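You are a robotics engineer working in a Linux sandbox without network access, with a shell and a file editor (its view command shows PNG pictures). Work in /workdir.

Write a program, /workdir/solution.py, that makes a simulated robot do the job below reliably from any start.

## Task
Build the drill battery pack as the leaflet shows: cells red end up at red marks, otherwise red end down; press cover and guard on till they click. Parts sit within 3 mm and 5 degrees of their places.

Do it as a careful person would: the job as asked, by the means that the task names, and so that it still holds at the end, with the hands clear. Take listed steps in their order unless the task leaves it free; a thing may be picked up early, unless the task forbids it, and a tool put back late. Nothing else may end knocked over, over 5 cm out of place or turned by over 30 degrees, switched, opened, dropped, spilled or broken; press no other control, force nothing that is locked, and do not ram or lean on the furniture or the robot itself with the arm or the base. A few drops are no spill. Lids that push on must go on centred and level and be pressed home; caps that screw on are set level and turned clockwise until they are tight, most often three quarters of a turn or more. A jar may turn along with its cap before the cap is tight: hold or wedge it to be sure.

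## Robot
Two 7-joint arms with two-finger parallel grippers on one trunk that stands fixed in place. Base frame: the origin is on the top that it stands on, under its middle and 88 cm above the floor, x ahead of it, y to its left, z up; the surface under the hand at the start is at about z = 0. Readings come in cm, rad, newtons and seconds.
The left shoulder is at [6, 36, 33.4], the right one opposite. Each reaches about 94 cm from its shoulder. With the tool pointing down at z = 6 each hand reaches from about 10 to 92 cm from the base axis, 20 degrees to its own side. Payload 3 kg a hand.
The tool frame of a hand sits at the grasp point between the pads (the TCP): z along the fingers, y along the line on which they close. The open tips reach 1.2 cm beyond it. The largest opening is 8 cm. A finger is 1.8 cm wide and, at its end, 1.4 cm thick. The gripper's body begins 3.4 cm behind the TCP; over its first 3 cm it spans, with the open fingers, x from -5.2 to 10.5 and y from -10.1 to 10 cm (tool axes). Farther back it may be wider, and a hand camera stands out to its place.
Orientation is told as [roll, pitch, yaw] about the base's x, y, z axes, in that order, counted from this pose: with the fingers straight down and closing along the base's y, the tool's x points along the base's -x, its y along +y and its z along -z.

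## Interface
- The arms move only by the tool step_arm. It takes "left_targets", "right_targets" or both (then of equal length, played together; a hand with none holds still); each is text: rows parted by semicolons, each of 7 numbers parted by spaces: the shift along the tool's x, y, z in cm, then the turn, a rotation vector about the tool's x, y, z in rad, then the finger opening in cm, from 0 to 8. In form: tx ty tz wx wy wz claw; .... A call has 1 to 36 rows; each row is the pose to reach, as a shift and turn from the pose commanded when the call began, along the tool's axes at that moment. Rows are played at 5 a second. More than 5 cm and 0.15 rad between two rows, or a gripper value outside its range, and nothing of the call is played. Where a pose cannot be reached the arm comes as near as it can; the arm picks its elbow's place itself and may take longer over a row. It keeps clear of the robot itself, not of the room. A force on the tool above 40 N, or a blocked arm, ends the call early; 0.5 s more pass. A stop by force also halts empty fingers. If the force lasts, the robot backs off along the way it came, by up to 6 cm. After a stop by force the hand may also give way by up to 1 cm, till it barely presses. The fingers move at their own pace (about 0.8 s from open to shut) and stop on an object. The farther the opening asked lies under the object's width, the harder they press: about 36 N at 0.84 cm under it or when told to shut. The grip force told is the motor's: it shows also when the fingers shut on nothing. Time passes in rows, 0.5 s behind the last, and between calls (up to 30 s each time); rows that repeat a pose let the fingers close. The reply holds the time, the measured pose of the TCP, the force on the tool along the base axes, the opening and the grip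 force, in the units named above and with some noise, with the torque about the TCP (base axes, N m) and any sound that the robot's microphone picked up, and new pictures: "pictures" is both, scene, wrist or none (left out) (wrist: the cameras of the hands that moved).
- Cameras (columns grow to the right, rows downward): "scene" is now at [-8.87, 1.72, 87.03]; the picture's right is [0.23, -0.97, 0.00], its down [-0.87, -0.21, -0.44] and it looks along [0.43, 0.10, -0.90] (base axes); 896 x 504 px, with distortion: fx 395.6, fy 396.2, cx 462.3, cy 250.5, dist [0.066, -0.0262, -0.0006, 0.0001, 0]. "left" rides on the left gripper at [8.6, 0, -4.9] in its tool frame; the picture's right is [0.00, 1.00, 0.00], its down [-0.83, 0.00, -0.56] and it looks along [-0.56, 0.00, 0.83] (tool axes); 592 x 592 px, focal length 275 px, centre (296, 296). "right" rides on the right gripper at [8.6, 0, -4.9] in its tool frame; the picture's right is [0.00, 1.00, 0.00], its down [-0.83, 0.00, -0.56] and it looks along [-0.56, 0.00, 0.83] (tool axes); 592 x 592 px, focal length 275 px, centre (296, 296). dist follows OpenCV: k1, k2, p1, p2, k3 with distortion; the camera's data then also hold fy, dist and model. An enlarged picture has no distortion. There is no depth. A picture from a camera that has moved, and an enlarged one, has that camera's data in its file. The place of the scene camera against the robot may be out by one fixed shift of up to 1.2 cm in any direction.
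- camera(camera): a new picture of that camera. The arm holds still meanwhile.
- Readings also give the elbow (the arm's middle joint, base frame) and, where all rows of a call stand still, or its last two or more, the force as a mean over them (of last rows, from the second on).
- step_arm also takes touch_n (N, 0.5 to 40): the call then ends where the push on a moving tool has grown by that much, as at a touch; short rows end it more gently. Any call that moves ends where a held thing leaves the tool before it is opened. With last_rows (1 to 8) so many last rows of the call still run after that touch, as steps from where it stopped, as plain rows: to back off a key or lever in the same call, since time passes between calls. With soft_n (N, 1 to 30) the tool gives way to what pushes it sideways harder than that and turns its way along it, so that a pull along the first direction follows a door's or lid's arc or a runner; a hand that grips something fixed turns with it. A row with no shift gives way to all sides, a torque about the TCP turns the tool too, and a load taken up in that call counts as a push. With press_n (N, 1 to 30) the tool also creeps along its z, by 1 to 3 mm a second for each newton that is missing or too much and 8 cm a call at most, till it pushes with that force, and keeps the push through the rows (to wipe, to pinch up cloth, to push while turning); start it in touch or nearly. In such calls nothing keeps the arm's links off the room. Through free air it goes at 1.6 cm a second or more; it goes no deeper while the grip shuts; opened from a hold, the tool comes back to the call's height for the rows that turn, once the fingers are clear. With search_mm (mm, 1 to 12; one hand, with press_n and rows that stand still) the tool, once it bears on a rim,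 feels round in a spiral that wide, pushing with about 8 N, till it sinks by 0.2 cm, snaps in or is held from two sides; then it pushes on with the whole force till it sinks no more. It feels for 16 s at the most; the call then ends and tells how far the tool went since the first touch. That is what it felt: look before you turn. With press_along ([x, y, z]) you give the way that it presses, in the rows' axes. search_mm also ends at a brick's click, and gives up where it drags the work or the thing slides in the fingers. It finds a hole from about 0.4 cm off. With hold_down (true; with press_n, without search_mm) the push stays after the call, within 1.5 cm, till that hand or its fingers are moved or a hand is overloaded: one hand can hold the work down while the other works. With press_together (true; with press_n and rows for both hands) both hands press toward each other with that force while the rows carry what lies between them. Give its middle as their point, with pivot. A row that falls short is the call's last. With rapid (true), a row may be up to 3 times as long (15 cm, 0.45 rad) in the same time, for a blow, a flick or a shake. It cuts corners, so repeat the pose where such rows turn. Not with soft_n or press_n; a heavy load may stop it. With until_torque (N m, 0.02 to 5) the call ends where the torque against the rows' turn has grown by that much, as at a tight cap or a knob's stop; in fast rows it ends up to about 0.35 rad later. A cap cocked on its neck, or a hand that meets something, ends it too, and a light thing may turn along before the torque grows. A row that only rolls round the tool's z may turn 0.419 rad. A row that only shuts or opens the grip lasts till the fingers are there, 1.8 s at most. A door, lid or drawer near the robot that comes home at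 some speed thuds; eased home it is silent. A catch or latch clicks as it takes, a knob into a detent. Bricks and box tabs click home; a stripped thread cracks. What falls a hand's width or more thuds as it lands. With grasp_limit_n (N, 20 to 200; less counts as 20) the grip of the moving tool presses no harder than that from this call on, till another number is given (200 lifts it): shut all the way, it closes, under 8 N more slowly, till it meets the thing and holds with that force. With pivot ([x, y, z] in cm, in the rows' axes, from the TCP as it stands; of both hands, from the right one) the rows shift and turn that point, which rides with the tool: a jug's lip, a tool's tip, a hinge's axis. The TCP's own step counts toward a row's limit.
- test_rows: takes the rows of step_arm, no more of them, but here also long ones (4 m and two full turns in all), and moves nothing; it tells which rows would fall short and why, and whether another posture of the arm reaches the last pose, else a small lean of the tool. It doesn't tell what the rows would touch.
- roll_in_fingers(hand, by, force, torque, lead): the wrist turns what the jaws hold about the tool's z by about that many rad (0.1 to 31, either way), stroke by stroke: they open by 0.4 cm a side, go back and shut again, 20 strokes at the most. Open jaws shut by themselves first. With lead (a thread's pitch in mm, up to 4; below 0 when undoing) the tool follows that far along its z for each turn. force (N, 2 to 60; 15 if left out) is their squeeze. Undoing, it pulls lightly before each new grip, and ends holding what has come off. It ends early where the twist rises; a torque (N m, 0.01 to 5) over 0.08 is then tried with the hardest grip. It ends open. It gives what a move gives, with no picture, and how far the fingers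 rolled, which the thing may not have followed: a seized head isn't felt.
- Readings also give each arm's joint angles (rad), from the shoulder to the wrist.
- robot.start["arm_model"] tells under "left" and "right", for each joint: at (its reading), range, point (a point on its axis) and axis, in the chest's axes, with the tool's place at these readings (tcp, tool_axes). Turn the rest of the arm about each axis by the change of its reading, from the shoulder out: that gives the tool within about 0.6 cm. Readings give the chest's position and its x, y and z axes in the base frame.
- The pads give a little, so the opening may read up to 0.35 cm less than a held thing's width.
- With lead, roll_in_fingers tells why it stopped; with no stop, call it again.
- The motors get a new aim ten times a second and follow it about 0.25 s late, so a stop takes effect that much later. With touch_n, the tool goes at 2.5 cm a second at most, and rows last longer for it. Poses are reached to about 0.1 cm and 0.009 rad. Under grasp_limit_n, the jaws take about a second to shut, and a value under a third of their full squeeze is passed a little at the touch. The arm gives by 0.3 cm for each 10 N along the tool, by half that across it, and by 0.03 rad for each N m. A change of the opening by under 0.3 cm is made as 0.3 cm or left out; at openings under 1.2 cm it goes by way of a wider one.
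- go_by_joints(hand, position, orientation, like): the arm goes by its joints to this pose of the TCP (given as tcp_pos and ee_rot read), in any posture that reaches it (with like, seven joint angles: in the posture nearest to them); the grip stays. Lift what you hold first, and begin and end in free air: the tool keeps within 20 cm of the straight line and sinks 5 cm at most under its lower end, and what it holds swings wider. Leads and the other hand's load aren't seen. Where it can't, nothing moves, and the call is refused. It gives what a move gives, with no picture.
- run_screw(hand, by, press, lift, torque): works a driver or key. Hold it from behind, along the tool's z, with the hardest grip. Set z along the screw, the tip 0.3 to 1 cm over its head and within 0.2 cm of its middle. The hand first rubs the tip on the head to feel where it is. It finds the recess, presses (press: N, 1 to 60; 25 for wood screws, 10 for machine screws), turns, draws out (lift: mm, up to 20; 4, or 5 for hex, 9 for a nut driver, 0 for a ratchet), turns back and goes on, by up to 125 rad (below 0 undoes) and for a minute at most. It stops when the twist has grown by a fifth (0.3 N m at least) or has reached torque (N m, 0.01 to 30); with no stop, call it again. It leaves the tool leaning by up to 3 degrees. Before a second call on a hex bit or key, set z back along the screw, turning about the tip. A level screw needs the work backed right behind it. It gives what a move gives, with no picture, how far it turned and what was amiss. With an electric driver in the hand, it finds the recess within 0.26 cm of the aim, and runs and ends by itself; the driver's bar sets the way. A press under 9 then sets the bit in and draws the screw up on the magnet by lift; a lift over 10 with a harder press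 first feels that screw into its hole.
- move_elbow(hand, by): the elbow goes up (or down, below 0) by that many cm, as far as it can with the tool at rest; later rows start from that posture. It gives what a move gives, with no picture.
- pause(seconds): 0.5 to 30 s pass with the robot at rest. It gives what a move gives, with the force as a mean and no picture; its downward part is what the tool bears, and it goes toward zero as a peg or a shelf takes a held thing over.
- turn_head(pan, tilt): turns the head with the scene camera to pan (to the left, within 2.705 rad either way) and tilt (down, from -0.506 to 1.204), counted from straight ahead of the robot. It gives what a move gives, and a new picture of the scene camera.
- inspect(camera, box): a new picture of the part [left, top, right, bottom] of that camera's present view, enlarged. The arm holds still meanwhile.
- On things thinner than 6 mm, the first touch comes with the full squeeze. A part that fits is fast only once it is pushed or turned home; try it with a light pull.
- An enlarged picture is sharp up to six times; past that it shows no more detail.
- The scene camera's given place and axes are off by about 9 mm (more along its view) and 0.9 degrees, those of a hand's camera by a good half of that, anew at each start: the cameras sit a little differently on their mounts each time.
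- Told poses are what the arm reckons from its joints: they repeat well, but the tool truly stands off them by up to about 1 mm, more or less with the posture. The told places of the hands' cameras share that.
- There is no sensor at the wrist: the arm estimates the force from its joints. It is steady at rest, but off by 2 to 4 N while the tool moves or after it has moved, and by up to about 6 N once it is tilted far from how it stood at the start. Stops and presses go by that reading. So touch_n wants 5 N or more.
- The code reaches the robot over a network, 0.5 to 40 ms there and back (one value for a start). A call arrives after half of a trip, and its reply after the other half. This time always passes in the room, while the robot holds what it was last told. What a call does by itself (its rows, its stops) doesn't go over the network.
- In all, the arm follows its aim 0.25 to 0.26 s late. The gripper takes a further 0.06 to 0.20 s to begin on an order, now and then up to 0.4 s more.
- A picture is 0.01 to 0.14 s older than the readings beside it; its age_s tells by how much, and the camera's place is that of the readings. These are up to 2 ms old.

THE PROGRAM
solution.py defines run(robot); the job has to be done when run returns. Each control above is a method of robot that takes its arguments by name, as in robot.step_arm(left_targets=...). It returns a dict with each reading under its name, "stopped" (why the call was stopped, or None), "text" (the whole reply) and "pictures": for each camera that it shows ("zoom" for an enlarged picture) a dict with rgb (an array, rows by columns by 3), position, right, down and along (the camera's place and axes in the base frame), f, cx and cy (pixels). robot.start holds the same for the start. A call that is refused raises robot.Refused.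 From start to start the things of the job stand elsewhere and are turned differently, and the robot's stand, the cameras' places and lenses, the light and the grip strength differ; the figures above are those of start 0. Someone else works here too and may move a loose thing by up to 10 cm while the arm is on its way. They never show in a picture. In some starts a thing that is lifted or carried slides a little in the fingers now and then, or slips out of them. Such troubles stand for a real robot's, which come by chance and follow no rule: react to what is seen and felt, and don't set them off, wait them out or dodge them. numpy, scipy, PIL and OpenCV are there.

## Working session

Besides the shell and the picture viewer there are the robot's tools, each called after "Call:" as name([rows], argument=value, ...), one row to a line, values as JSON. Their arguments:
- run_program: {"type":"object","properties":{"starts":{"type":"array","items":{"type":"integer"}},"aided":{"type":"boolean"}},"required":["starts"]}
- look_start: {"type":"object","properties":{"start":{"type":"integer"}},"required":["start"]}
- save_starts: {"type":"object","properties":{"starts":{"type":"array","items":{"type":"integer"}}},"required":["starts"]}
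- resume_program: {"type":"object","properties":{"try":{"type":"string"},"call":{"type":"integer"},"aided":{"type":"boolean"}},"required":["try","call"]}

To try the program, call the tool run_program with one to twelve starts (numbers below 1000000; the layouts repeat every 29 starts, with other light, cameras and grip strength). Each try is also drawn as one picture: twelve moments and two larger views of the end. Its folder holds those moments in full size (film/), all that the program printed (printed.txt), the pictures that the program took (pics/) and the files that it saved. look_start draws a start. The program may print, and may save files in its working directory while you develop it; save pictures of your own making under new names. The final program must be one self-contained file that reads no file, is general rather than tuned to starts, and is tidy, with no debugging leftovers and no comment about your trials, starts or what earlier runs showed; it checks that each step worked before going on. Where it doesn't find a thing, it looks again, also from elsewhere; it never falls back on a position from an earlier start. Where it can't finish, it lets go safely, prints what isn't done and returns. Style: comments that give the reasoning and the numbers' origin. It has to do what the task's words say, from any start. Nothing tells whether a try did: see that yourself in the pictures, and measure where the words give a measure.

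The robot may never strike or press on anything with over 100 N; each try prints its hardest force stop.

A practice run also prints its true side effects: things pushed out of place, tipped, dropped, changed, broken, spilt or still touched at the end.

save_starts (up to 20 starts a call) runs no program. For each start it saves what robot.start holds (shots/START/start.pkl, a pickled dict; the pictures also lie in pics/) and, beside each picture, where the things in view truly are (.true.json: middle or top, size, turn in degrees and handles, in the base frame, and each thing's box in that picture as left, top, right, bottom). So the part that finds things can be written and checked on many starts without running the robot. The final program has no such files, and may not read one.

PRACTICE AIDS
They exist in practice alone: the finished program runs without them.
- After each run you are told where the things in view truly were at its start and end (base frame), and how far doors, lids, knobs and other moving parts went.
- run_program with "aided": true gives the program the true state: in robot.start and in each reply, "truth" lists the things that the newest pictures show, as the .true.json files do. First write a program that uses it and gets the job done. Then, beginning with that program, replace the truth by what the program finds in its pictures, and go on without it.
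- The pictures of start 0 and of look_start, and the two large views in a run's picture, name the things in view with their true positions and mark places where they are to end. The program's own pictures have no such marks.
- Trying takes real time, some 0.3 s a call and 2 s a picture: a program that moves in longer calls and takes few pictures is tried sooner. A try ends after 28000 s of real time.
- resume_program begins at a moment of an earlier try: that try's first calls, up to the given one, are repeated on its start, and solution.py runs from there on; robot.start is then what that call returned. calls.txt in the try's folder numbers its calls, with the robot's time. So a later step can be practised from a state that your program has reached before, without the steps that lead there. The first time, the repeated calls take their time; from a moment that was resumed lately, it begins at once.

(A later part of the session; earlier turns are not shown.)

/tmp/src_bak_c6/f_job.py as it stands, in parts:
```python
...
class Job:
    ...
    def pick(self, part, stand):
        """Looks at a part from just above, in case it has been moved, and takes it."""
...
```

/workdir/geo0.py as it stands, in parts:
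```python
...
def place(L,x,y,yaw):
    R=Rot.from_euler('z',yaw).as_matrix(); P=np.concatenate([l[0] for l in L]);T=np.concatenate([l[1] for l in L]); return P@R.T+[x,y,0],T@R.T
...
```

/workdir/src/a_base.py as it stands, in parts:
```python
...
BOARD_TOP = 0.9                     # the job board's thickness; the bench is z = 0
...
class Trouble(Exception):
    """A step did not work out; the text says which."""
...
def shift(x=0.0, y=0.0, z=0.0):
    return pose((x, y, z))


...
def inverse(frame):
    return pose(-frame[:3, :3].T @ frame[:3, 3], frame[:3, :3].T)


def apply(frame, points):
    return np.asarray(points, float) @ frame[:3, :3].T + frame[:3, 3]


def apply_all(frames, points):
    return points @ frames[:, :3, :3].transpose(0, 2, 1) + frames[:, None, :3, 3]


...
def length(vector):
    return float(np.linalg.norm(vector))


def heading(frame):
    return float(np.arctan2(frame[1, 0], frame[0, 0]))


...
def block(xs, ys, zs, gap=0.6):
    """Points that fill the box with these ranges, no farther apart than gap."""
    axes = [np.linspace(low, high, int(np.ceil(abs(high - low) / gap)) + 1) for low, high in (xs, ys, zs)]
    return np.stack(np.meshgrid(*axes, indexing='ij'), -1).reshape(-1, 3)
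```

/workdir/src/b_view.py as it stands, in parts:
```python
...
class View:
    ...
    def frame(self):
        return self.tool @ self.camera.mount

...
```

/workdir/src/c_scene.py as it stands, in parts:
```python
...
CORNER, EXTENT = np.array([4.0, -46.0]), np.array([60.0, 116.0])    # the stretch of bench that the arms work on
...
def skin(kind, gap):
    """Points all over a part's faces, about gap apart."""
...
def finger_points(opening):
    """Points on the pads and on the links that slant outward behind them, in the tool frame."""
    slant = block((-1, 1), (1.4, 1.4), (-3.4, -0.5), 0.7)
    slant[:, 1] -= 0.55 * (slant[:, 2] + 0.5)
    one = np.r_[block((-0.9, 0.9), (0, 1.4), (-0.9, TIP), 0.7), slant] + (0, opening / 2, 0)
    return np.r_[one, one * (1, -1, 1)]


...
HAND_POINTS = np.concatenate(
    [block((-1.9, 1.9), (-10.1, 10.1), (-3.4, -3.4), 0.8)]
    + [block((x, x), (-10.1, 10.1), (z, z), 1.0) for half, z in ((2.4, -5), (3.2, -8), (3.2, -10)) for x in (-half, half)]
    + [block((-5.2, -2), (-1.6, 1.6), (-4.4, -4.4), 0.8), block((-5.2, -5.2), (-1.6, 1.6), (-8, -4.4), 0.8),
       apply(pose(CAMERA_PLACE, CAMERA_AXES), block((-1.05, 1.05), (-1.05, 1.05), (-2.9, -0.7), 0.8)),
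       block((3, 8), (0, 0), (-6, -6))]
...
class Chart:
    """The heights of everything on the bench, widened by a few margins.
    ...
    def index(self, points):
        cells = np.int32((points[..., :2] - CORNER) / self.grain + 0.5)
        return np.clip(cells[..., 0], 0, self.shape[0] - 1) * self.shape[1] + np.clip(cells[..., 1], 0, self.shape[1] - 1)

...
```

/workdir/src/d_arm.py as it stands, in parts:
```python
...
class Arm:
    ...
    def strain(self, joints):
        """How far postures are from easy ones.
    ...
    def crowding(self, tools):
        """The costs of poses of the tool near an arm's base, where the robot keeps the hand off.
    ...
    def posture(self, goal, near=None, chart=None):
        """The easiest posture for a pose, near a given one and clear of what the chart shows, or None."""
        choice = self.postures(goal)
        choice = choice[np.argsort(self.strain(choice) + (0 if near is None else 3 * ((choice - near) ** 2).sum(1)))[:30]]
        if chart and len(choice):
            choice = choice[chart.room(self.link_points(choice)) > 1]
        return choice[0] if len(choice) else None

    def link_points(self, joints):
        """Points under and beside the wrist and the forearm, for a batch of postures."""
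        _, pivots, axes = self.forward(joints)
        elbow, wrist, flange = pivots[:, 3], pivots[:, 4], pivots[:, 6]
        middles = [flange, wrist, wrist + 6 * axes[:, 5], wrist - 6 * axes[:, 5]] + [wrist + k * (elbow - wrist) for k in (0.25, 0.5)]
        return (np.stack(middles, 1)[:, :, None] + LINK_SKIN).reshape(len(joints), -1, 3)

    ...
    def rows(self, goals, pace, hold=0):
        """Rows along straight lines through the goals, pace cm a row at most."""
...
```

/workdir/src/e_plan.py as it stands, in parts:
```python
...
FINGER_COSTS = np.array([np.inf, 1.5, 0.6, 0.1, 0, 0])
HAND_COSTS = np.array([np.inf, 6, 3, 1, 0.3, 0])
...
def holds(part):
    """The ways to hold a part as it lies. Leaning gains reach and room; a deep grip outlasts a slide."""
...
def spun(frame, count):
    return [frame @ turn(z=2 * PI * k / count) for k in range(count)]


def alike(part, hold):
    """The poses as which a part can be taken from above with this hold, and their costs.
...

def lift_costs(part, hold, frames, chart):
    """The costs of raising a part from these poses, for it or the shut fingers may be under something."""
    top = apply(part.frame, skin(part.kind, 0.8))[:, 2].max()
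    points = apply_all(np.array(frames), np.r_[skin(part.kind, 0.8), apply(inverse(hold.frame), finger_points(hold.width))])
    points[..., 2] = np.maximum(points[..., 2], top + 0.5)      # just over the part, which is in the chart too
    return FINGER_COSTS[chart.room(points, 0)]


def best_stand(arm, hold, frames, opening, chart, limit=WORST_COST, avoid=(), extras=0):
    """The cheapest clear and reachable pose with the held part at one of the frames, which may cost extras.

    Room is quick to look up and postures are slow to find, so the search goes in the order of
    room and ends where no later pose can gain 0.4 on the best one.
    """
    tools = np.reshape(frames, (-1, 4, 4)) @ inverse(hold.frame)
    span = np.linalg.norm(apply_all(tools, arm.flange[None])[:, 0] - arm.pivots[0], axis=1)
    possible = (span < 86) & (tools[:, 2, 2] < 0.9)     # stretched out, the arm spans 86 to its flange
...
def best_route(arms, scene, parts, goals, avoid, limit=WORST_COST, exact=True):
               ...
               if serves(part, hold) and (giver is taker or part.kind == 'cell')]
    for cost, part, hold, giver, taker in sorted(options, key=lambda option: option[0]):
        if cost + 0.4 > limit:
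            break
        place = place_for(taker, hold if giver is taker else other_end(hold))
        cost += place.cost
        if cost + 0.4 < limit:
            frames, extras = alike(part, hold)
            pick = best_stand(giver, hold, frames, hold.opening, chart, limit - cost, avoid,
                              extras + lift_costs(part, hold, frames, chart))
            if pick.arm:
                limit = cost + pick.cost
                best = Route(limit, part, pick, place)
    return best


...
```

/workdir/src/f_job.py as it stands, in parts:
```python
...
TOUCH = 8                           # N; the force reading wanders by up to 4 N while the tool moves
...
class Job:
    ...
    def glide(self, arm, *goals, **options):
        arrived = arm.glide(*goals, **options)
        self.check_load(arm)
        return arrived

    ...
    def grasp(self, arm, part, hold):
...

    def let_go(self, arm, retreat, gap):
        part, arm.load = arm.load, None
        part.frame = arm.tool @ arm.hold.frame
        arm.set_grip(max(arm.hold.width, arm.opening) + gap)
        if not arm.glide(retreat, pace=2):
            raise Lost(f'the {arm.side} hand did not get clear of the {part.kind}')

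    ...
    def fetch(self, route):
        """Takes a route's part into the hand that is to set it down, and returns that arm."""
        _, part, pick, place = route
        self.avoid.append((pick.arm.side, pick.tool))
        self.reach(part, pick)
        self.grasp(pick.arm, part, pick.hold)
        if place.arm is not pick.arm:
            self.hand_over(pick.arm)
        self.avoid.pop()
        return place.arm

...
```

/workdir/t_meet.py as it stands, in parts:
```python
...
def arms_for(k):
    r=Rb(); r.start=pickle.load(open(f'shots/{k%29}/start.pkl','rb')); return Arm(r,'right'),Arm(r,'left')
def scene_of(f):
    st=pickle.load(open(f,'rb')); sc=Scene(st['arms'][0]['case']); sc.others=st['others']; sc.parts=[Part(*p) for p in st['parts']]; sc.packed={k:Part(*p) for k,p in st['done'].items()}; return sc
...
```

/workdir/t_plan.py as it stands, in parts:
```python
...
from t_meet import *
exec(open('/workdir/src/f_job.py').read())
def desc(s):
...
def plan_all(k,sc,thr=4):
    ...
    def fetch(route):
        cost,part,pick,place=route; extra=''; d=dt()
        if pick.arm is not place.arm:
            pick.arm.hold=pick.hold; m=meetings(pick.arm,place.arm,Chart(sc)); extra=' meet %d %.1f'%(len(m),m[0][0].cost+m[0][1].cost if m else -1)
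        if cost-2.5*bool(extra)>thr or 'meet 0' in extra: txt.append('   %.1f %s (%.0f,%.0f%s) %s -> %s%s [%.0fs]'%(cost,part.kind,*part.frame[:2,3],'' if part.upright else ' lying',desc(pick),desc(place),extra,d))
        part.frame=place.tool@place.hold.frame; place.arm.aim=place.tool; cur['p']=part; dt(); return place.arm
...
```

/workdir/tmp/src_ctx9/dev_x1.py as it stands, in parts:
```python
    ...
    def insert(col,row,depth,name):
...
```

```bash
cd /workdir && cat t_meet.py | head -40; cat t_why.py | head -30; ls runs | tr '\n' ' '; ls tmp/st; cat > tmp/hm2.py <<'E'
import sys; sys.path.insert(0,'/workdir')
from t_plan import *
for k in map(int,sys.argv[1:]):
    sc=scene_of(f'tmp/st/start{k}/state.pkl')
    print(k,k%29,sc.case[:3,3].round(2),[(p.kind,p.frame[:3,3].round(2),p.frame[:3,2].round(2),round(np.degrees(heading(p.frame)))) for p in sc.parts if p.frame[0,3]>42 and 5<p.frame[1,3]<25])
    xs=np.arange(43.5,51.1,0.3)
    for y in np.arange(9,20.1,0.5):
        i=((np.c_[xs,np.full(len(xs),y)]-CORNER)/sc.GRAIN+.5).astype(int)
        print('%4.1f'%y,' '.join('%4.1f'%v if v else '   .' for v in sc.others[i[:,0],i[:,1]]))
    print('    ',' '.join('%4.1f'%v for v in xs))
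E
python tmp/hm2.py 2 84 49
```

```text
from sv import *
class Rb: pass
def arms_for(k):
    r=Rb(); r.start=pickle.load(open(f'shots/{k%29}/start.pkl','rb')); return Arm(r,'right'),Arm(r,'left')
def scene_of(f):
    st=pickle.load(open(f,'rb')); sc=Scene(st['arms'][0]['case']); sc.others=st['others']; sc.parts=[Part(*p) for p in st['parts']]; sc.packed={k:Part(*p) for k,p in st['done'].items()}; return sc
if __name__=='__main__':
  R,L=arms_for(17); sc=scene_of('runs/016_start17/state039.pkl')
  print(L.low,L.high,R.low,R.high)
  L.hold=cell_hold(False); L.aim=tool_pose((41.8,43.5,4.7),np.radians(-106))
  hub=tool_pose((34,16.2,38)); q0=L.posture(hub)
  for g,t in meetings(L,R,Chart(sc))[:8]:
    path=np.linspace(q0,g.joints,20); T=L.forward(path)[0]
    print('%.1f %.1f'%(g.cost,t.cost),g.joints.round(1),t.joints.round(1),'x',g.tool[:3,0].round(1),'z',g.tool[:3,2].round(1),'minz %.1f'%T[:,2,3].min(),Rotation.from_matrix(g.tool[:3,:3]@DOWN).as_euler('xyz').round(2))
# t_why.py state.pkl x y [views.pkl...] : why no hand can take the part near x,y ; draws height map
from t_meet import *
from t_held import unpk
def load_scene(f, vs=()):
    st=pickle.load(open(f,'rb')); sc=scene_of(f); sc.hues=st['hues']
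    sc.free=np.unpackbits(st['free'])[:sc.free.size].reshape(sc.free.shape).astype(bool)
    return sc
def hmap(sc,x,y,half=14,k=4,extra=None):
    i,j=((np.array([x,y])-CORNER)/sc.GRAIN).astype(int); n=int(half/sc.GRAIN)
    H=np.pad(sc.others,n)[i:i+2*n,j:j+2*n]
    im=cv2.applyColorMap(np.uint8(np.clip(H/20,0,1)*255),cv2.COLORMAP_JET)[:,:,::-1].copy(); im[H==0]=255
    im=cv2.resize(im,None,fx=k,fy=k,interpolation=cv2.INTER_NEAREST)
    def put(P,col):
        for p in P:
            u=((p[:2]-CORNER)/sc.GRAIN-(i-n,j-n)+.5)*k; cv2.circle(im,(int(u[1]),int(u[0])),1,col,-1)
    for p in sc.parts: put(apply(p.frame,skin(p.kind,.3)),(0,0,0))
    if extra is not None: put(extra,(255,0,255))
    return im[::-1,::-1].copy()
def why(sc,part,arms):
    ch=Chart(sc)
    for hold in holds(part):
        for arm in arms:
            tools=np.reshape(alike(part,hold.gap),(-1,4,4))@inverse(hold.frame)
            f=ch.room(apply_all(tools,finger_points(hold.width+hold.gap)),0); h=ch.room(apply_all(tools,HAND_POINTS))
            k=np.argmax(np.minimum(f,h)); j=arm.posture(tools[k])
            s=best_stand(arm,hold,alike(part,hold.gap),hold.width+hold.gap,ch)
            if hold.gap==WIDE or s.arm: print(arm.side[0],'z',tools[k][:3,2].round(2),'gap',hold.gap,'fing',f[k],'hand',h[k],'strain',None if j is None else round(float(arm.strain(j[None])[0]),1),'link',None if j is None else ch.room(arm.link_points(j[None]))[0],'cost %.1f'%s.cost)
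if __name__=='__main__':
    f=sys.argv[1]; x,y=map(float,sys.argv[2:4]); sc=load_scene(f); arms=arms_for(int(f.split('start')[1].split('/')[0]))
    part=min(sc.parts,key=lambda p:length(p.frame[:2,3]-(x,y)))
002_start1 004_start2 005_start2 006_start2 007_start0 008_start28 009_start28 010_start2 011_start2 012_start2 013_start26 013_start8 014_start0 014_start10 014_start13 014_start14 014_start2 014_start20 014_start27 014_start3 014_start7 014_start9 015_start17 016_start17 017_start17 018_start16 019_start16 020_start0 020_start2 021_start32 021_start37 021_start38 021_start39 021_start40 021_start42 021_start48 021_start55 022_start30 022_start34 022_start35 022_start36 022_start43 022_start49 022_start51 022_start52 022_start56 022_start57 023_start18 024_start60 024_start84 025_start113 025_start89 026_start118 026_start119 026_start124 026_start136 027_start2 028_start16 028_start21 028_start3 028_start4 029_start148 029_start158 029_start159 029_start165 029_start167 029_start171 029_start172 029_start173 030_start148 031_start16 031_start21 031_start3 031_start4 032_start3 start0
start113
start118
start119
start124
start136
start2
start30
start32
start34
start35
start36
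start37
start38
start39
start40
start42
start43
start48
start49
start51
start52
start55
start56
start57
start60
start84
start89
2 2 [27.83 12.97  3.26] [('cell', array([45.98, 14.88,  1.09]), array([ 1.  , -0.03, -0.  ]), 178)]
 9.0    .    .    .    .    .    .    .    .    .    .    .    .    .  5.8  6.0 10.0 33.0 33.0 33.0 33.0 33.0 18.0 18.0 18.0 18.0 18.0
 9.5    .    .    .    .    .    .    .    .    .    .    .    .    .  6.0  6.0 10.0 15.0 33.0 33.0 33.0 33.0 33.0 18.0 18.0 33.0 33.0
10.0    .    .    .    .    .    .    .    .    .    .    .    .    .  6.0  6.0  9.8 15.0 18.0 33.0 33.0 33.0 33.0 18.0 33.0 33.0 33.0
10.5    .    .    .    .    .    .    .    .    .    .    .    .    .  5.5  5.5  9.8 14.0 18.0 33.0 33.0 33.0 33.0 33.0 33.0 33.0 33.0
11.0    .    .    .    .    .    .    .    .    .    .    .    .    .  4.8  4.8  7.8 15.0 18.0 33.0 33.0 33.0 33.0 33.0 33.0 33.0 33.0
11.5    .    .    .    .    .    .    .    .    .    .    .    .    .    .    .  6.0 15.0 18.0 33.0 33.0 33.0 33.0 33.0 33.0 33.0 33.0
12.0    .    .    .    .    .    .    .    .    .    .    .    .    .    .    .  7.0 15.0 18.0 33.0 33.0 33.0 33.0 33.0 33.0 33.0 33.0
12.5    .    .    .    .    .    .    .    .    .    .    .    .    .    .    .  7.0 15.0 18.0 33.0 33.0 33.0 33.0 33.0 33.0 33.0 33.0
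13.0    .    .    .    .    .    .    .    .    .    .    .    .    .    .    .  6.5 15.0 18.0 33.0 33.0 33.0 33.0 33.0 33.0 33.0 33.0
13.5    .    .    .    .    .    .    .    .    .    .    .    .    .    .    . 12.0 15.0 18.0 33.0 33.0 33.0 33.0 33.0 33.0 33.0 33.0
14.0    .    .    .    .    .    .    .    .    .    .  6.8  6.8  6.8  6.8  6.8 13.0 15.0 33.0 33.0 33.0 33.0 33.0 33.0 33.0 33.0 33.0
14.5    .    .    .    .    .    .    .    .    .    .  7.2  7.5  7.5  7.5  7.5 13.0 16.0 33.0 33.0 33.0 33.0 33.0 33.0 33.0 33.0 33.0
15.0    .    .    .    .    .    .    .    .    .  7.8  8.2  8.2  8.2  8.2  8.2  8.5 17.0 33.0 33.0 33.0 33.0 33.0 33.0 33.0 33.0 33.0
15.5    .    .    .    .    .    .    .    .    .  8.2  8.5  8.5  8.8  8.8  8.8  9.0 17.0 33.0 33.0 33.0 33.0 33.0 33.0 33.0 33.0 33.0
16.0    .    .    .    .    .    .    .    .    .  8.2  8.5  8.5  8.8  8.8  8.8  9.0 17.0 33.0 33.0 33.0 33.0 33.0 33.0 33.0 33.0 33.0
16.5    .    .    .    .    .    .    .    .    .  6.8  7.5  7.8  7.8  7.8  8.0  8.5 17.0 18.0 33.0 33.0 33.0 33.0 33.0 33.0 33.0 33.0
17.0    .    .    .    .    .    .    .    .    .    .    .  6.2  6.2  6.5  6.5  7.2 14.0 18.0 33.0 33.0 33.0 33.0 33.0 33.0 33.0 33.0
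17.5    .    .    .    .    .    .    .    .    .    .    .    .    .    .    .    . 14.0 17.0 18.0 18.0 18.0 18.0 18.0 18.0 18.0 18.0
18.0    .    .    .    .    .    .    .    .    .    .    .    .    .    .    .    . 14.0 16.0 16.0 17.0 17.0 17.0 17.0 17.0 17.0 17.0
18.5    .    .    .    .    .    .    .    .    .    .    .    .    .    .    .    . 13.0 15.0 16.0 16.0 16.0 16.0 16.0 16.0 16.0 16.0
19.0    .    .    .    .    .    .    .    .    .    .    .    .    .    .    .    . 12.0 14.0 15.0 15.0 15.0 15.0 15.0 15.0 15.0 15.0
19.5    .    .    .    .    .    .    .    .    .    .    .    .    .    .    .    . 11.0 13.0 14.0 14.0 14.0 14.0 14.0 14.0 14.0 14.0
20.0    .    .    .    .    .    .    .    .    .    .    .    .    .    .    .    .  7.0 12.0 13.0 13.0 13.0 13.0 13.0 13.0 13.0 13.0
     43.5 43.8 44.1 44.4 44.7 45.0 45.3 45.6 45.9 46.2 46.5 46.8 47.1 47.4 47.7 48.0 48.3 48.6 48.9 49.2 49.5 49.8 50.1 50.4 50.7 51.0
84 26 [27.78 13.02  3.31] [('cell', array([45.26, 15.31,  1.15]), array([ 1.  ,  0.06, -0.  ]), -177)]
 9.0    .    .    .    .    .    .    .    .    .    .    .    .    . 18.0 18.0 18.0 18.0 18.0 18.0 18.0 18.0 18.0 18.0 18.0 18.0 18.0
 9.5    .    .    .    .    .    .    .    .    .    .    .    .    . 18.0 18.0 33.0 33.0 33.0 33.0 33.0 33.0 33.0 33.0 33.0 33.0 33.0
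10.0    .    .    .    .    .    .    .    .    .    .    .    .  4.8 18.0 18.0 33.0 33.0 33.0 33.0 33.0 33.0 33.0 33.0 33.0 33.0 33.0
10.5    .    .    .    .    .    .    .    .    .    .    .    .  4.8  6.8  7.2 11.0 33.0 33.0 33.0 33.0 33.0 33.0 33.0 33.0 33.0 33.0
11.0    .    .    .    .    .    .    .    .    .    .    .    .    .  6.2  7.2 17.0 33.0 33.0 33.0 33.0 33.0 33.0 33.0 33.0 33.0 33.0
11.5    .    .    .    .    .    .    .    .    .    .    .    .    .  5.2  5.2 17.0 33.0 33.0 33.0 33.0 33.0 33.0 33.0 33.0 33.0 33.0
12.0    .    .    .    .    .    .    .    .    .    .    .    .    .    .    .  9.8 33.0 33.0 33.0 33.0 33.0 33.0 33.0 33.0 33.0 33.0
12.5    .    .    .    .    .    .    .    .    .    .    .    .    .    .    . 15.0 33.0 33.0 33.0 33.0 33.0 33.0 33.0 33.0 33.0 33.0
13.0    .    .    .    .    .    .    .    .    .    .    .    .    .    .    . 15.0 33.0 33.0 33.0 33.0 33.0 33.0 33.0 33.0 33.0 33.0
13.5    .    .    .    .    .    .    .    .    .    .    .    .    .    .  6.8 12.0 33.0 33.0 33.0 33.0 33.0 33.0 33.0 33.0 33.0 33.0
14.0    .    .    .    .    .    .    .    .    .    .    .    .  6.8  6.8  6.8 12.0 33.0 33.0 33.0 33.0 33.0 33.0 33.0 33.0 33.0 33.0
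14.5    .    .    .    .    .    .    .    .    .    .    .    .  7.2  7.2  7.2 13.0 33.0 33.0 33.0 33.0 33.0 33.0 33.0 33.0 33.0 33.0
15.0    .    .    .    .    .    .    .    .    .  7.5  7.8  7.8  7.8  7.8  8.2 13.0 33.0 33.0 33.0 33.0 33.0 33.0 33.0 33.0 33.0 33.0
15.5    .    .    .    .    .    .    .    .    .  7.5  7.8  7.8  7.8  7.8  8.5 13.0 33.0 33.0 33.0 33.0 33.0 33.0 33.0 33.0 33.0 33.0
16.0    .    .    .    .    .    .    .    .    .  7.5  7.8  7.8  7.8  7.8  8.5  9.5 33.0 33.0 33.0 33.0 33.0 33.0 33.0 33.0 33.0 33.0
16.5    .    .    .    .    .    .    .    .    .  7.2  7.2  7.2  7.2  7.2  7.5  9.5 33.0 33.0 33.0 33.0 33.0 33.0 33.0 33.0 33.0 33.0
17.0    .    .    .    .    .    .    .    .    .    .    .    .    .    .    .  9.0 33.0 33.0 33.0 33.0 18.0 18.0 33.0 33.0 33.0 33.0
17.5    .    .    .    .    .    .    .    .    .    .    .    .    .    .    .    . 18.0 18.0 18.0 18.0 18.0 18.0 18.0 18.0 18.0 18.0
18.0    .    .    .    .    .    .    .    .    .    .    .    .    .    .    .    . 16.0 16.0 16.0 17.0 17.0 17.0 17.0 17.0 17.0 17.0
18.5    .    .    .    .    .    .    .    .    .    .    .    .    .    .    .    . 13.0 15.0 16.0 16.0 16.0 17.0 17.0 17.0 17.0 17.0
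19.0    .    .    .    .    .    .    .    .    .    .    .    .    .    .    .    . 13.0 15.0 15.0 16.0 16.0 16.0 16.0 16.0 16.0 16.0
19.5    .    .    .    .    .    .    .    .    .    .    .    .    .    .    .    . 12.0 14.0 14.0 15.0 15.0 15.0 15.0 15.0 15.0 15.0
20.0    .    .    .    .    .    .    .    .    .    .    .    .    .    .    .    .  9.8 12.0 13.0 14.0 14.0 14.0 14.0 14.0 14.0 14.0
     43.5 43.8 44.1 44.4 44.7 45.0 45.3 45.6 45.9 46.2 46.5 46.8 47.1 47.4 47.7 48.0 48.3 48.6 48.9 49.2 49.5 49.8 50.1 50.4 50.7 51.0
49 20 [27.86 12.99  3.31] [('guard', array([44.25, 14.89,  0.68]), array([ 0.28, -0.01,  0.96]), 147), ('cell', array([46.22, 23.76,  1.14]), array([ 1., -0., -0.]), -179)]
 9.0    .    .    .    .    .    .    .    .    .    .    .    .    .  5.8  6.0 16.0 18.0 18.0 18.0 18.0 18.0 18.0 18.0 18.0 18.0 18.0
 9.5    .    .    .    .    .    .    .    .    .    .    .    .    .  6.5  6.5  6.8 18.0 33.0 33.0 33.0 33.0 33.0 33.0 33.0 33.0 33.0
10.0    .    .    .    .    .    .    .    .    .    .    .    .    .  6.5  6.5  6.8 18.0 33.0 33.0 33.0 33.0 33.0 33.0 33.0 33.0 33.0
10.5    .    .    .    .    .    .    .    .    .    .    .    .    .  6.5  6.5  6.8 18.0 33.0 33.0 33.0 33.0 33.0 33.0 33.0 33.0 33.0
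11.0    .    .    .    .    .    .    .    .    .    .    .    .    .  5.8  6.0  6.2 33.0 33.0 33.0 33.0 33.0 33.0 33.0 33.0 33.0 33.0
11.5    .    .    .    .    .    .    .    .    .    .    .    .    .    .    .  5.0 33.0 33.0 33.0 33.0 33.0 33.0 33.0 33.0 33.0 33.0
12.0    .    .    .    .    .    .    .    .    .    .    .    .    .    .    .    . 33.0 33.0 33.0 33.0 33.0 33.0 33.0 33.0 33.0 33.0
12.5    .    .    .    .    .    .    .    .    .    .    .    .    .    .    . 12.0 33.0 33.0 33.0 33.0 33.0 33.0 33.0 33.0 33.0 33.0
13.0    .    .    .    .    .    .    .    .    .    .    .    .    .    .    . 12.0 33.0 33.0 33.0 33.0 33.0 33.0 33.0 33.0 33.0 33.0
13.5    .    .    .    .    .    .    .    .    .    .    .    .    .    . 12.0 12.0 33.0 33.0 33.0 33.0 33.0 33.0 33.0 33.0 33.0 33.0
14.0    .    .    .    .    .    .    .    .    .    .    .  6.8  6.8  7.0 12.0 13.0 33.0 33.0 33.0 33.0 33.0 33.0 33.0 33.0 33.0 33.0
14.5    .    .    .    .    .    .    .    .    .    .  7.5  7.5  7.5  7.5 12.0 13.0 33.0 33.0 33.0 33.0 33.0 33.0 33.0 33.0 33.0 33.0
15.0    .    .    .    .    .    .    .    .    .  8.0  8.2  8.5  8.5  8.5  8.5  8.8 18.0 33.0 33.0 33.0 33.0 33.0 33.0 33.0 33.0 33.0
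15.5    .    .    .    .    .    .    .    .    .  8.2  8.5  8.8  8.8  8.8  8.8  9.0 18.0 33.0 33.0 33.0 33.0 33.0 33.0 33.0 33.0 33.0
16.0    .    .    .    .    .    .    .    .    .  8.2  8.5  8.8  8.8  8.8  8.8  9.0 33.0 33.0 33.0 33.0 33.0 33.0 33.0 33.0 33.0 33.0
16.5    .    .    .    .    .    .    .    .    .  7.8  7.8  7.8  7.8  7.8  7.8  8.2 33.0 33.0 33.0 33.0 33.0 33.0 33.0 33.0 33.0 33.0
17.0    .    .    .    .    .    .    .    .    .    .    .    .    .    .    .  6.5 18.0 33.0 33.0 33.0 33.0 33.0 33.0 33.0 33.0 33.0
17.5    .    .    .    .    .    .    .    .    .    .    .    .    .    .    .    . 16.0 18.0 18.0 18.0 18.0 18.0 18.0 18.0 18.0 18.0
18.0    .    .    .    .    .    .    .    .    .    .    .    .    .    .    .    . 15.0 17.0 17.0 17.0 17.0 17.0 17.0 16.0 16.0 16.0
18.5    .    .    .    .    .    .    .    .    .    .    .    .    .    .    .    . 14.0 15.0 16.0 16.0 16.0 16.0 16.0 16.0 16.0 16.0
19.0    .    .    .    .    .    .    .    .    .    .    .    .    .    .    .    . 13.0 14.0 15.0 16.0 16.0 16.0 16.0 16.0 16.0 16.0
19.5    .    .    .    .    .    .    .    .    .    .    .    .    .    .    .    . 11.0 13.0 14.0 14.0 14.0 14.0 14.0 14.0 14.0 15.0
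20.0    .    .    .    .    .    .    .    .    .    .    .    .    .    .    .    . 11.0 12.0 13.0 13.0 14.0 14.0 14.0 14.0 14.0 14.0
     43.5 43.8 44.1 44.4 44.7 45.0 45.3 45.6 45.9 46.2 46.5 46.8 47.1 47.4 47.7 48.0 48.3 48.6 48.9 49.2 49.5 49.8 50.1 50.4 50.7 51.0
```

```bash
cd /workdir && python - <<'E'
import re
p='src/e_plan.py'; s=open(p).read()
a=s.index('def lift_costs'); b=s.index('def best_stand')
s=s[:a]+'''def sidestep(tool, hold, kind, chart):
    """The level shift that takes a part, just raised, from under whatever hangs over it or the shut fingers."""
    load = apply(tool @ hold.frame, skin(kind, 0.8))
    held, hand = np.r_[load, apply(tool, finger_points(hold.width))], apply(tool, HAND_POINTS)
    best, most = np.zeros(3), chart.room(np.maximum(held, (-np.inf, -np.inf, load[:, 2].max())), 0)
    for way in spun(np.eye(4), 16) if most < 2 else ():
        move = 3.5 * way[:3, 0]                         # the fingers have at least 0.8 of a cell's 4.3
        room = min(chart.room(held + move, 0), *(chart.room(hand + share * move, 0) + 1 for share in (0.2, 0.6, 1)))
        if room > most:
            best, most = move, room
    return best


'''+s[b:]
s=s.replace('''            pick = best_stand(giver, hold, frames, hold.opening, chart, limit - cost, avoid,
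                              extras + lift_costs(part, hold, frames, chart))
''','''            pick = best_stand(giver, hold, frames, hold.opening, chart, limit - cost, avoid, np.array(extras))
''')
open(p,'w').write(s)
p='src/f_job.py'; s=open(p).read()
s=s.replace('''        self.grasp(pick.arm, part, pick.hold)
        if place.arm''','''        self.grasp(pick.arm, part, pick.hold)
        self.draw_out(pick.arm)
        if place.arm''')
s=s.replace('''    def let_go(self, arm, retreat, gap):''','''    def draw_out(self, arm):
        """Takes the load out sideways where it cannot go straight up."""
        raised = shift(z=BOARD_TOP + 0.3) @ arm.aim
        move = sidestep(raised, arm.hold, arm.load.kind, Chart(self.scene, [arm.load]))
        if move.any() and not self.glide(arm, raised, shift(*move) @ raised, pace=0.5, touch_n=TOUCH):
            raise Trouble(f'the {arm.load.kind} touched something on its way out')

    def let_go(self, arm, retreat, gap):''')
open(p,'w').write(s)
p='t_plan.py'; s=open(p).read()
s=s.replace('''        if cost-2.5*bool(extra)>thr or''','''        mv=sidestep(shift(z=1.2)@pick.tool,pick.hold,part.kind,Chart(sc,[part]))
        if mv.any(): extra+=' SIDE %s'%mv.round(1)
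        if mv.any() or cost-2.5*(pick.arm is not place.arm)>thr or''')
open(p,'w').write(s)
E
cat sv.py | head -20; (python t_plan.py 2 84 49 32 42 43 > tmp/p1.txt 2>&1 & python t_plan.py 60 113 136 56 57 51 52 > tmp/p2.txt 2>&1; wait); cat tmp/p1.txt tmp/p2.txt
```

```text
import pickle,glob,sys,time,os
exec(''.join(open(f).read() for f in sorted(glob.glob('/workdir/src/[a-e]_*.py'))))
from mont import mont
np.set_printoptions(precision=3,suppress=True,linewidth=200)
NOM=pose(CAMERA_PLACE,CAMERA_AXES)
def surveys():
    out={}
    for f in sorted(glob.glob('/workdir/runs/*/survey.pkl')):
        if int(f.split('/')[-2][:3])>=13: out[int(f.split('start')[-1].split('/')[0])]=f
    return out
def load(k):
    d=pickle.load(open(surveys()[k],'rb')); out={}
    for side,e in d.items():
        cam=Camera(); cam.mount=e['mount']
        out[side]=dict(cam=cam,case=e['case'],**{n:[View(*v,cam) for v in e[n]] for n in ('cal','views','first')})
    return out
def draw(v,kind,frame,k=2,col=(0,255,255),im=None):
    if im is None: im=cv2.resize(v.raw,None,fx=k,fy=k,interpolation=cv2.INTER_CUBIC)
    for p,_,_ in outline_of(kind,apply(inverse(frame),v.frame[:3,3]),v.focal):
        for u in (v.project(apply(frame,p))+.5)*k:
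2 19s
   8.2 cell (47,46 lying) L c1.9 tilt0.25 yaw23 gap2.6 -> R c0.7 tilt0.00 yaw-90 meet 8 1.2 [1s]
   7.2 cell (29,45) L c1.4 tilt0.65 yaw-32 -> R c1.6 tilt0.00 yaw-90 meet 19 1.7 [1s]
   15.6 cell (46,15 lying) L c7.1 tilt0.40 yaw-2 gap8.0 -> R c1.0 tilt0.00 yaw-90 meet 11 1.0 SIDE [-2.5  2.5  0. ] [1s]
   -- 5s
   6.4 guard (24,41) L c3.4 tilt0.75 yaw18 -> L c0.7 tilt0.75 yaw-0 [4s]
26 19s
   FAIL (2, -1) no hand can take the cell
   7.2 guard (23,26) R c2.7 tilt0.25 yaw146 gap2.6 -> R c1.2 tilt0.25 yaw-90 [14s]
     aside at [36.5 -1.   0.9]
   -- 0s
20 18s
   7.2 cell (46,41 lying) L c1.5 tilt0.25 yaw1 -> R c0.1 tilt0.00 yaw-0 meet 8 0.7 [3s]
     aside at [36.6 11.   3. ]
   14.6 guard (44,15 lying) R c7.0 tilt0.45 yaw-16 gap8.0 -> R c1.4 tilt0.45 yaw0 SIDE [0.  3.5 0. ] [8s]
     aside at [46.9 33.5  0. ]
   -- 0s
3 16s
   4.7 cell (32,45) L c1.2 tilt0.45 yaw-14 -> L c2.6 tilt0.45 yaw-90 [1s]
   13.3 guard (44,14 lying) L c5.9 tilt0.45 yaw14 gap2.6 -> L c1.2 tilt0.45 yaw-90 SIDE [-0.  -3.5  0. ] [9s]
     aside at [ 30.7 -25.    0. ]
   -- 0s
13 24s
   7.5 cell (37,51 lying) L c1.7 tilt0.36 yaw89 -> R c0.1 tilt0.00 yaw-45 meet 7 0.7 [3s]
     aside at [36.5 17.   3. ]
   16.8 cell (30,51 lying) L c10.0 tilt0.40 yaw114 gap2.6 -> R c1.0 tilt0.00 yaw-90 meet 7 0.8 [1s]
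   -- 6s
   12.0 guard (43,17) L c7.8 tilt0.65 yaw-155 -> L c0.1 tilt0.65 yaw0 [7s]
14 19s
   4.2 cell (35,49) L c1.2 tilt0.25 yaw-14 -> L c2.8 tilt0.25 yaw-90 [0s]
   6.9 cell (29,49) L c1.1 tilt0.65 yaw-45 -> R c1.6 tilt0.00 yaw-90 meet 5 1.7 [0s]
   8.9 cell (46,42 lying) L c0.5 tilt0.00 yaw-1 gap8.0 -> R c1.9 tilt0.00 yaw-90 meet 5 0.7 [0s]
   -- 8s
   18.8 guard (21,30 lying) R c10.4 tilt0.45 yaw145 gap8.0 -> R c0.5 tilt0.45 yaw90 [5s]
     aside at [36.5 -5.5  0.9]
2 16s
   9.7 cell (47,46 lying) L c2.6 tilt0.15 yaw23 gap2.6 -> R c1.6 tilt0.00 yaw-90 meet 5 0.8 [1s]
   16.3 cell (46,15 lying) L c6.7 tilt0.36 yaw-1 gap8.0 -> R c1.0 tilt0.00 yaw-90 meet 8 0.9 SIDE [-2.5  2.5  0. ] [1s]
   -- 4s
   6.4 guard (24,41) L c3.4 tilt0.75 yaw18 -> L c0.7 tilt0.75 yaw0 [4s]
26 19s
   FAIL (2, -1) no hand can take the cell
   7.2 guard (24,26) R c2.7 tilt0.25 yaw146 gap2.6 -> R c1.2 tilt0.25 yaw-90 [14s]
     aside at [36.6 -1.   0.9]
   -- 0s
20 16s
   4.0 cell (32,45) L c0.6 tilt0.45 yaw-0 -> L c2.6 tilt0.45 yaw0 [1s]
   15.1 cell (46,41 lying) L c7.7 tilt0.00 yaw158 gap2.6 -> R c0.7 tilt0.00 yaw-90 meet 5 0.7 [1s]
   14.8 guard (44,15 lying) R c7.0 tilt0.45 yaw-16 gap2.6 -> R c2.6 tilt0.45 yaw0 SIDE [-1.3  3.2  0. ] [9s]
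     aside at [46.7 35.   0. ]
   -- 0s
27 19s
   4.6 cell (32,45) L c1.3 tilt0.45 yaw-31 -> L c2.5 tilt0.45 yaw-90 [1s]
   -- 9s
   16.0 guard (19,28 lying) R c8.0 tilt0.45 yaw170 gap8.0 -> R c0.2 tilt0.45 yaw-90 [4s]
     aside at [ 35.1 -13.1   0.9]
28 22s
   4.4 cell (32,45) L c3.1 tilt0.25 yaw-14 -> L c1.0 tilt0.25 yaw-90 [1s]
   -- 11s
   19.8 guard (21,31 lying) R c11.5 tilt0.45 yaw137 gap8.0 -> R c0.5 tilt0.45 yaw90 [5s]
     aside at [36.6 -5.5  0.9]
22 16s
   9.8 guard (43,9) L c5.4 tilt0.25 yaw-13 gap8.0 -> L c0.2 tilt0.25 yaw0 [12s]
     aside at [46.9 35.   0. ]
   -- 0s
23 15s
   6.9 cell (44,21) L c2.0 tilt0.45 yaw105 -> R c1.6 tilt0.00 yaw-90 meet 16 1.7 [0s]
   5.3 cell (30,49) L c1.1 tilt0.65 yaw-15 -> L c2.5 tilt0.65 yaw-90 [0s]
   7.5 guard (41,14) L c2.6 tilt0.45 yaw-148 gap8.0 -> L c0.1 tilt0.45 yaw-90 [10s]
     aside at [ 29.2 -17.5   0.9]
   -- 0s
```

```bash
cd /workdir && cat > t_why2.py <<'E'
# t_why2.py K x y : best options for the part near x,y, with the room of each piece of the hand
from t_plan import *
N=np.cumsum([0]+[len(block((-1.9, 1.9), (-10.1, 10.1), (-3.4, -3.4), 0.8))])
def pieces():
    P=HAND_POINTS; cam=(P[:,0]>3.3)&(P[:,2]>-10); box=(P[:,0]<-1.95)&(abs(P[:,1])<1.7)&(P[:,2]>-8.1)&(P[:,0]!=-2.4)&(P[:,0]!=-3.2); fl=P[:,2]<-10.1
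    return dict(cam=P[cam],box=P[box],flange=P[fl],body=P[~cam&~box&~fl])
def why(sc,part,arms,top=14):
    ch=Chart(sc); rows=[]; PC=pieces()
    for h in holds(part):
        fr,ex=alike(part,h); tools=np.array(fr)@inverse(h.frame)
        f=ch.room(apply_all(tools,finger_points(h.opening)),0); R={n:ch.room(apply_all(tools,p)) for n,p in PC.items()}
        for k in range(len(tools)):
            r=[int(R[n][k]) for n in PC]
            rows.append((h.cost+ex[k]+min(FINGER_COSTS[f[k]],20)+min(HAND_COSTS[min(r)],20)+10*sum(x==0 for x in r),h,tools[k],f[k],r,ex[k]))
    rows.sort(key=lambda r:r[0]); n=0
    for c,h,t,f,r,ex in rows[:400]:
        out=[]
        for a in arms:
            j=a.posture(t); out.append('%s crowd %.1f strain %s link %s'%(a.side[0],a.crowding(t[None])[0],None if j is None else round(float(a.strain(j[None])[0]),1),None if j is None else ch.room(a.link_points(j[None]))[0]))
        if t[2,2]>0: continue
        print('%.1f hold %.1f+%.1f gap %.1f'%(c,h.cost,ex,h.gap),t[:3,3].round(1),'z',t[:3,2].round(2),'x',t[:3,0].round(1),'fing',f,dict(zip(PC,r)),' | '.join(out)); n+=1
        if n>=top: break
if __name__=='__main__':
    k=sys.argv[1]; sc=scene_of(f'tmp/st/start{k}/state.pkl' if k.isdigit() else k); x,y=map(float,sys.argv[2:4]); arms=arms_for(int(k if k.isdigit() else k.split('start')[1].split('/')[0]))
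    part=min(sc.parts,key=lambda p:length(p.frame[:2,3]-(x,y)))
    if len(sys.argv)>4: sc.parts=[part]
    why(sc,part,arms)
E
python t_why2.py 84 45 15 only; grep -v '^  #' runs/029_start171/log.txt | grep -A6 'route.*45\.' | head -20
```

```text
28.5 hold 5.5+0.0 gap 8.0 [43.9 12.8  1.8] z [ 0.35  0.1  -0.93] x [-0.9 -0.  -0.4] fing 0 {'cam': 2, 'box': 2, 'flange': 2, 'body': 4} r crowd 0.0 strain 0.1 link 0 | l crowd 0.0 strain 0.3 link 3
28.5 hold 5.5+0.0 gap 8.0 [43.7 17.7  1.8] z [ 0.36 -0.05 -0.93] x [-0.9 -0.1 -0.4] fing 0 {'cam': 2, 'box': 2, 'flange': 4, 'body': 4} r crowd 0.0 strain 0.1 link 0 | l crowd 0.0 strain 1.9 link 3
28.7 hold 2.7+0.0 gap 1.4 [43.2 15.2  2. ] z [ 0.35  0.02 -0.94] x [-0.9 -0.1 -0.4] fing 0 {'cam': 1, 'box': 1, 'flange': 4, 'body': 5} r crowd 0.0 strain 0.1 link 2 | l crowd 0.0 strain 0.3 link 4
29.1 hold 6.1+0.0 gap 8.0 [43.6 12.7  1.8] z [ 0.35  0.1  -0.93] x [-0.9 -0.  -0.4] fing 0 {'cam': 2, 'box': 2, 'flange': 3, 'body': 4} r crowd 0.0 strain 0.1 link 0 | l crowd 0.0 strain 0.3 link 3
29.6 hold 6.6+0.0 gap 8.0 [43.4 12.7  1.8] z [ 0.31  0.09 -0.95] x [-0.9 -0.  -0.3] fing 0 {'cam': 2, 'box': 2, 'flange': 2, 'body': 4} r crowd 0.0 strain 0.1 link 0 | l crowd 0.0 strain 0.3 link 3
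31.4 hold 5.4+0.0 gap 8.0 [43.4 12.8  1.5] z [ 0.31  0.09 -0.95] x [-0.9 -0.  -0.3] fing 0 {'cam': 1, 'box': 2, 'flange': 2, 'body': 4} r crowd 0.0 strain 0.1 link 0 | l crowd 0.0 strain 0.3 link 3
31.4 hold 5.4+0.0 gap 8.0 [43.7 17.7  1.8] z [ 0.32 -0.06 -0.95] x [-0.9 -0.1 -0.3] fing 0 {'cam': 2, 'box': 1, 'flange': 3, 'body': 4} r crowd 0.0 strain 0.1 link 0 | l crowd 0.0 strain 0.8 link 3
31.7 hold 5.7+0.0 gap 0.6 [43.2 15.2  2. ] z [ 0.35  0.02 -0.94] x [-0.9 -0.1 -0.4] fing 0 {'cam': 1, 'box': 1, 'flange': 4, 'body': 5} r crowd 0.0 strain 0.1 link 2 | l crowd 0.0 strain 0.3 link 4
31.9 hold 1.3+0.0 gap 1.4 [43.6 15.2  1.8] z [ 0.72  0.04 -0.7 ] x [-0.7 -0.  -0.7] fing 2 {'cam': 0, 'box': 4, 'flange': 3, 'body': 4} r crowd 0.0 strain 1.6 link 3 | l crowd 0.2 strain None link None
31.9 hold 5.7+0.2 gap 2.6 [43.2 15.6  2. ] z [ 0.35 -0.05 -0.94] x [-0.9  0.1 -0.4] fing 0 {'cam': 1, 'box': 1, 'flange': 4, 'body': 4} r crowd 0.0 strain 0.1 link 0 | l crowd 0.0 strain 1.0 link 4
31.9 hold 5.7+0.2 gap 2.6 [43.3 14.8  2. ] z [ 0.34  0.09 -0.94] x [-0.9 -0.2 -0.4] fing 0 {'cam': 1, 'box': 1, 'flange': 4, 'body': 3} r crowd 0.0 strain 0.1 link 0 | l crowd 0.0 strain 0.2 link 3
32.0 hold 6.0+0.0 gap 8.0 [43.4 17.7  1.8] z [ 0.32 -0.06 -0.95] x [-0.9 -0.1 -0.3] fing 0 {'cam': 2, 'box': 1, 'flange': 4, 'body': 4} r crowd 0.0 strain 0.1 link 0 | l crowd 0.0 strain 0.9 link 3
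32.1 hold 6.1+0.0 gap 8.0 [43.4 17.5  2.2] z [ 0.35  0.1  -0.93] x [-0.9 -0.  -0.4] fing 0 {'cam': 2, 'box': 1, 'flange': 4, 'body': 4} r crowd 0.0 strain 0.1 link 0 | l crowd 0.0 strain 0.2 link 3
32.1 hold 6.1+0.0 gap 8.0 [43.5 13.8  2.2] z [ 0.39 -0.05 -0.92] x [-0.9 -0.1 -0.4] fing 0 {'cam': 1, 'box': 2, 'flange': 4, 'body': 4} r crowd 0.0 strain 0.1 link 0 | l crowd 0.0 strain 1.5 link 3
 route 4.6 cell [42.9 45.3  3.1] [-0. -0.  1.] l c0.5 tilt0.00 yaw-2 gap 1.4 -> r c1.6 tilt0.00 yaw90
  refit 0.90 [-0.098 -0.043  0.002] [-0.    -0.001 -0.005]
  held 0.95 (2) [-0.019 -0.051  0.206] [0.004 0.013 0.   ]
  held 0.86 (2) [-0.017  0.027  0.278] [ 0.001  0.019 -0.   ]
  lowered 0.10 [ 0.058  0.011 -0.099 -0.001  0.003  0.   ]
STEP (0, -1) after call 222 cpu 39
 route 6.9 cell [32.3 44.8  3.1] [-0. -0.  1.] l c1.4 tilt0.45 yaw-45 gap 1.4 -> l c4.6 tilt0.45 yaw-90
--
 route 18.7 cell [45.3 15.3  1.2] [ 1.    0.06 -0.  ] r c7.7 tilt0.40 yaw4 gap 8 -> l c0.0 tilt0.00 yaw-90
  refit 0.70 [-0.007 -0.024  0.017] [ 0.001 -0.     0.   ]
  held 0.93 (2) [-0.472  0.054  0.666] [-0.002  0.094 -0.006]
 ASIDE
  held 0.86 (2) [-0.008  0.024  0.094] [-0.005 -0.005 -0.   ]
  lowered 0.13 [-0.     0.007 -0.125 -0.003 -0.002 -0.001]
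 route 4.2 cell [35.  -1.   3.1] [0. 0. 1.] l c0.1 tilt0.00 yaw135 gap 1.4 -> r c1.6 tilt0.00 yaw90
```

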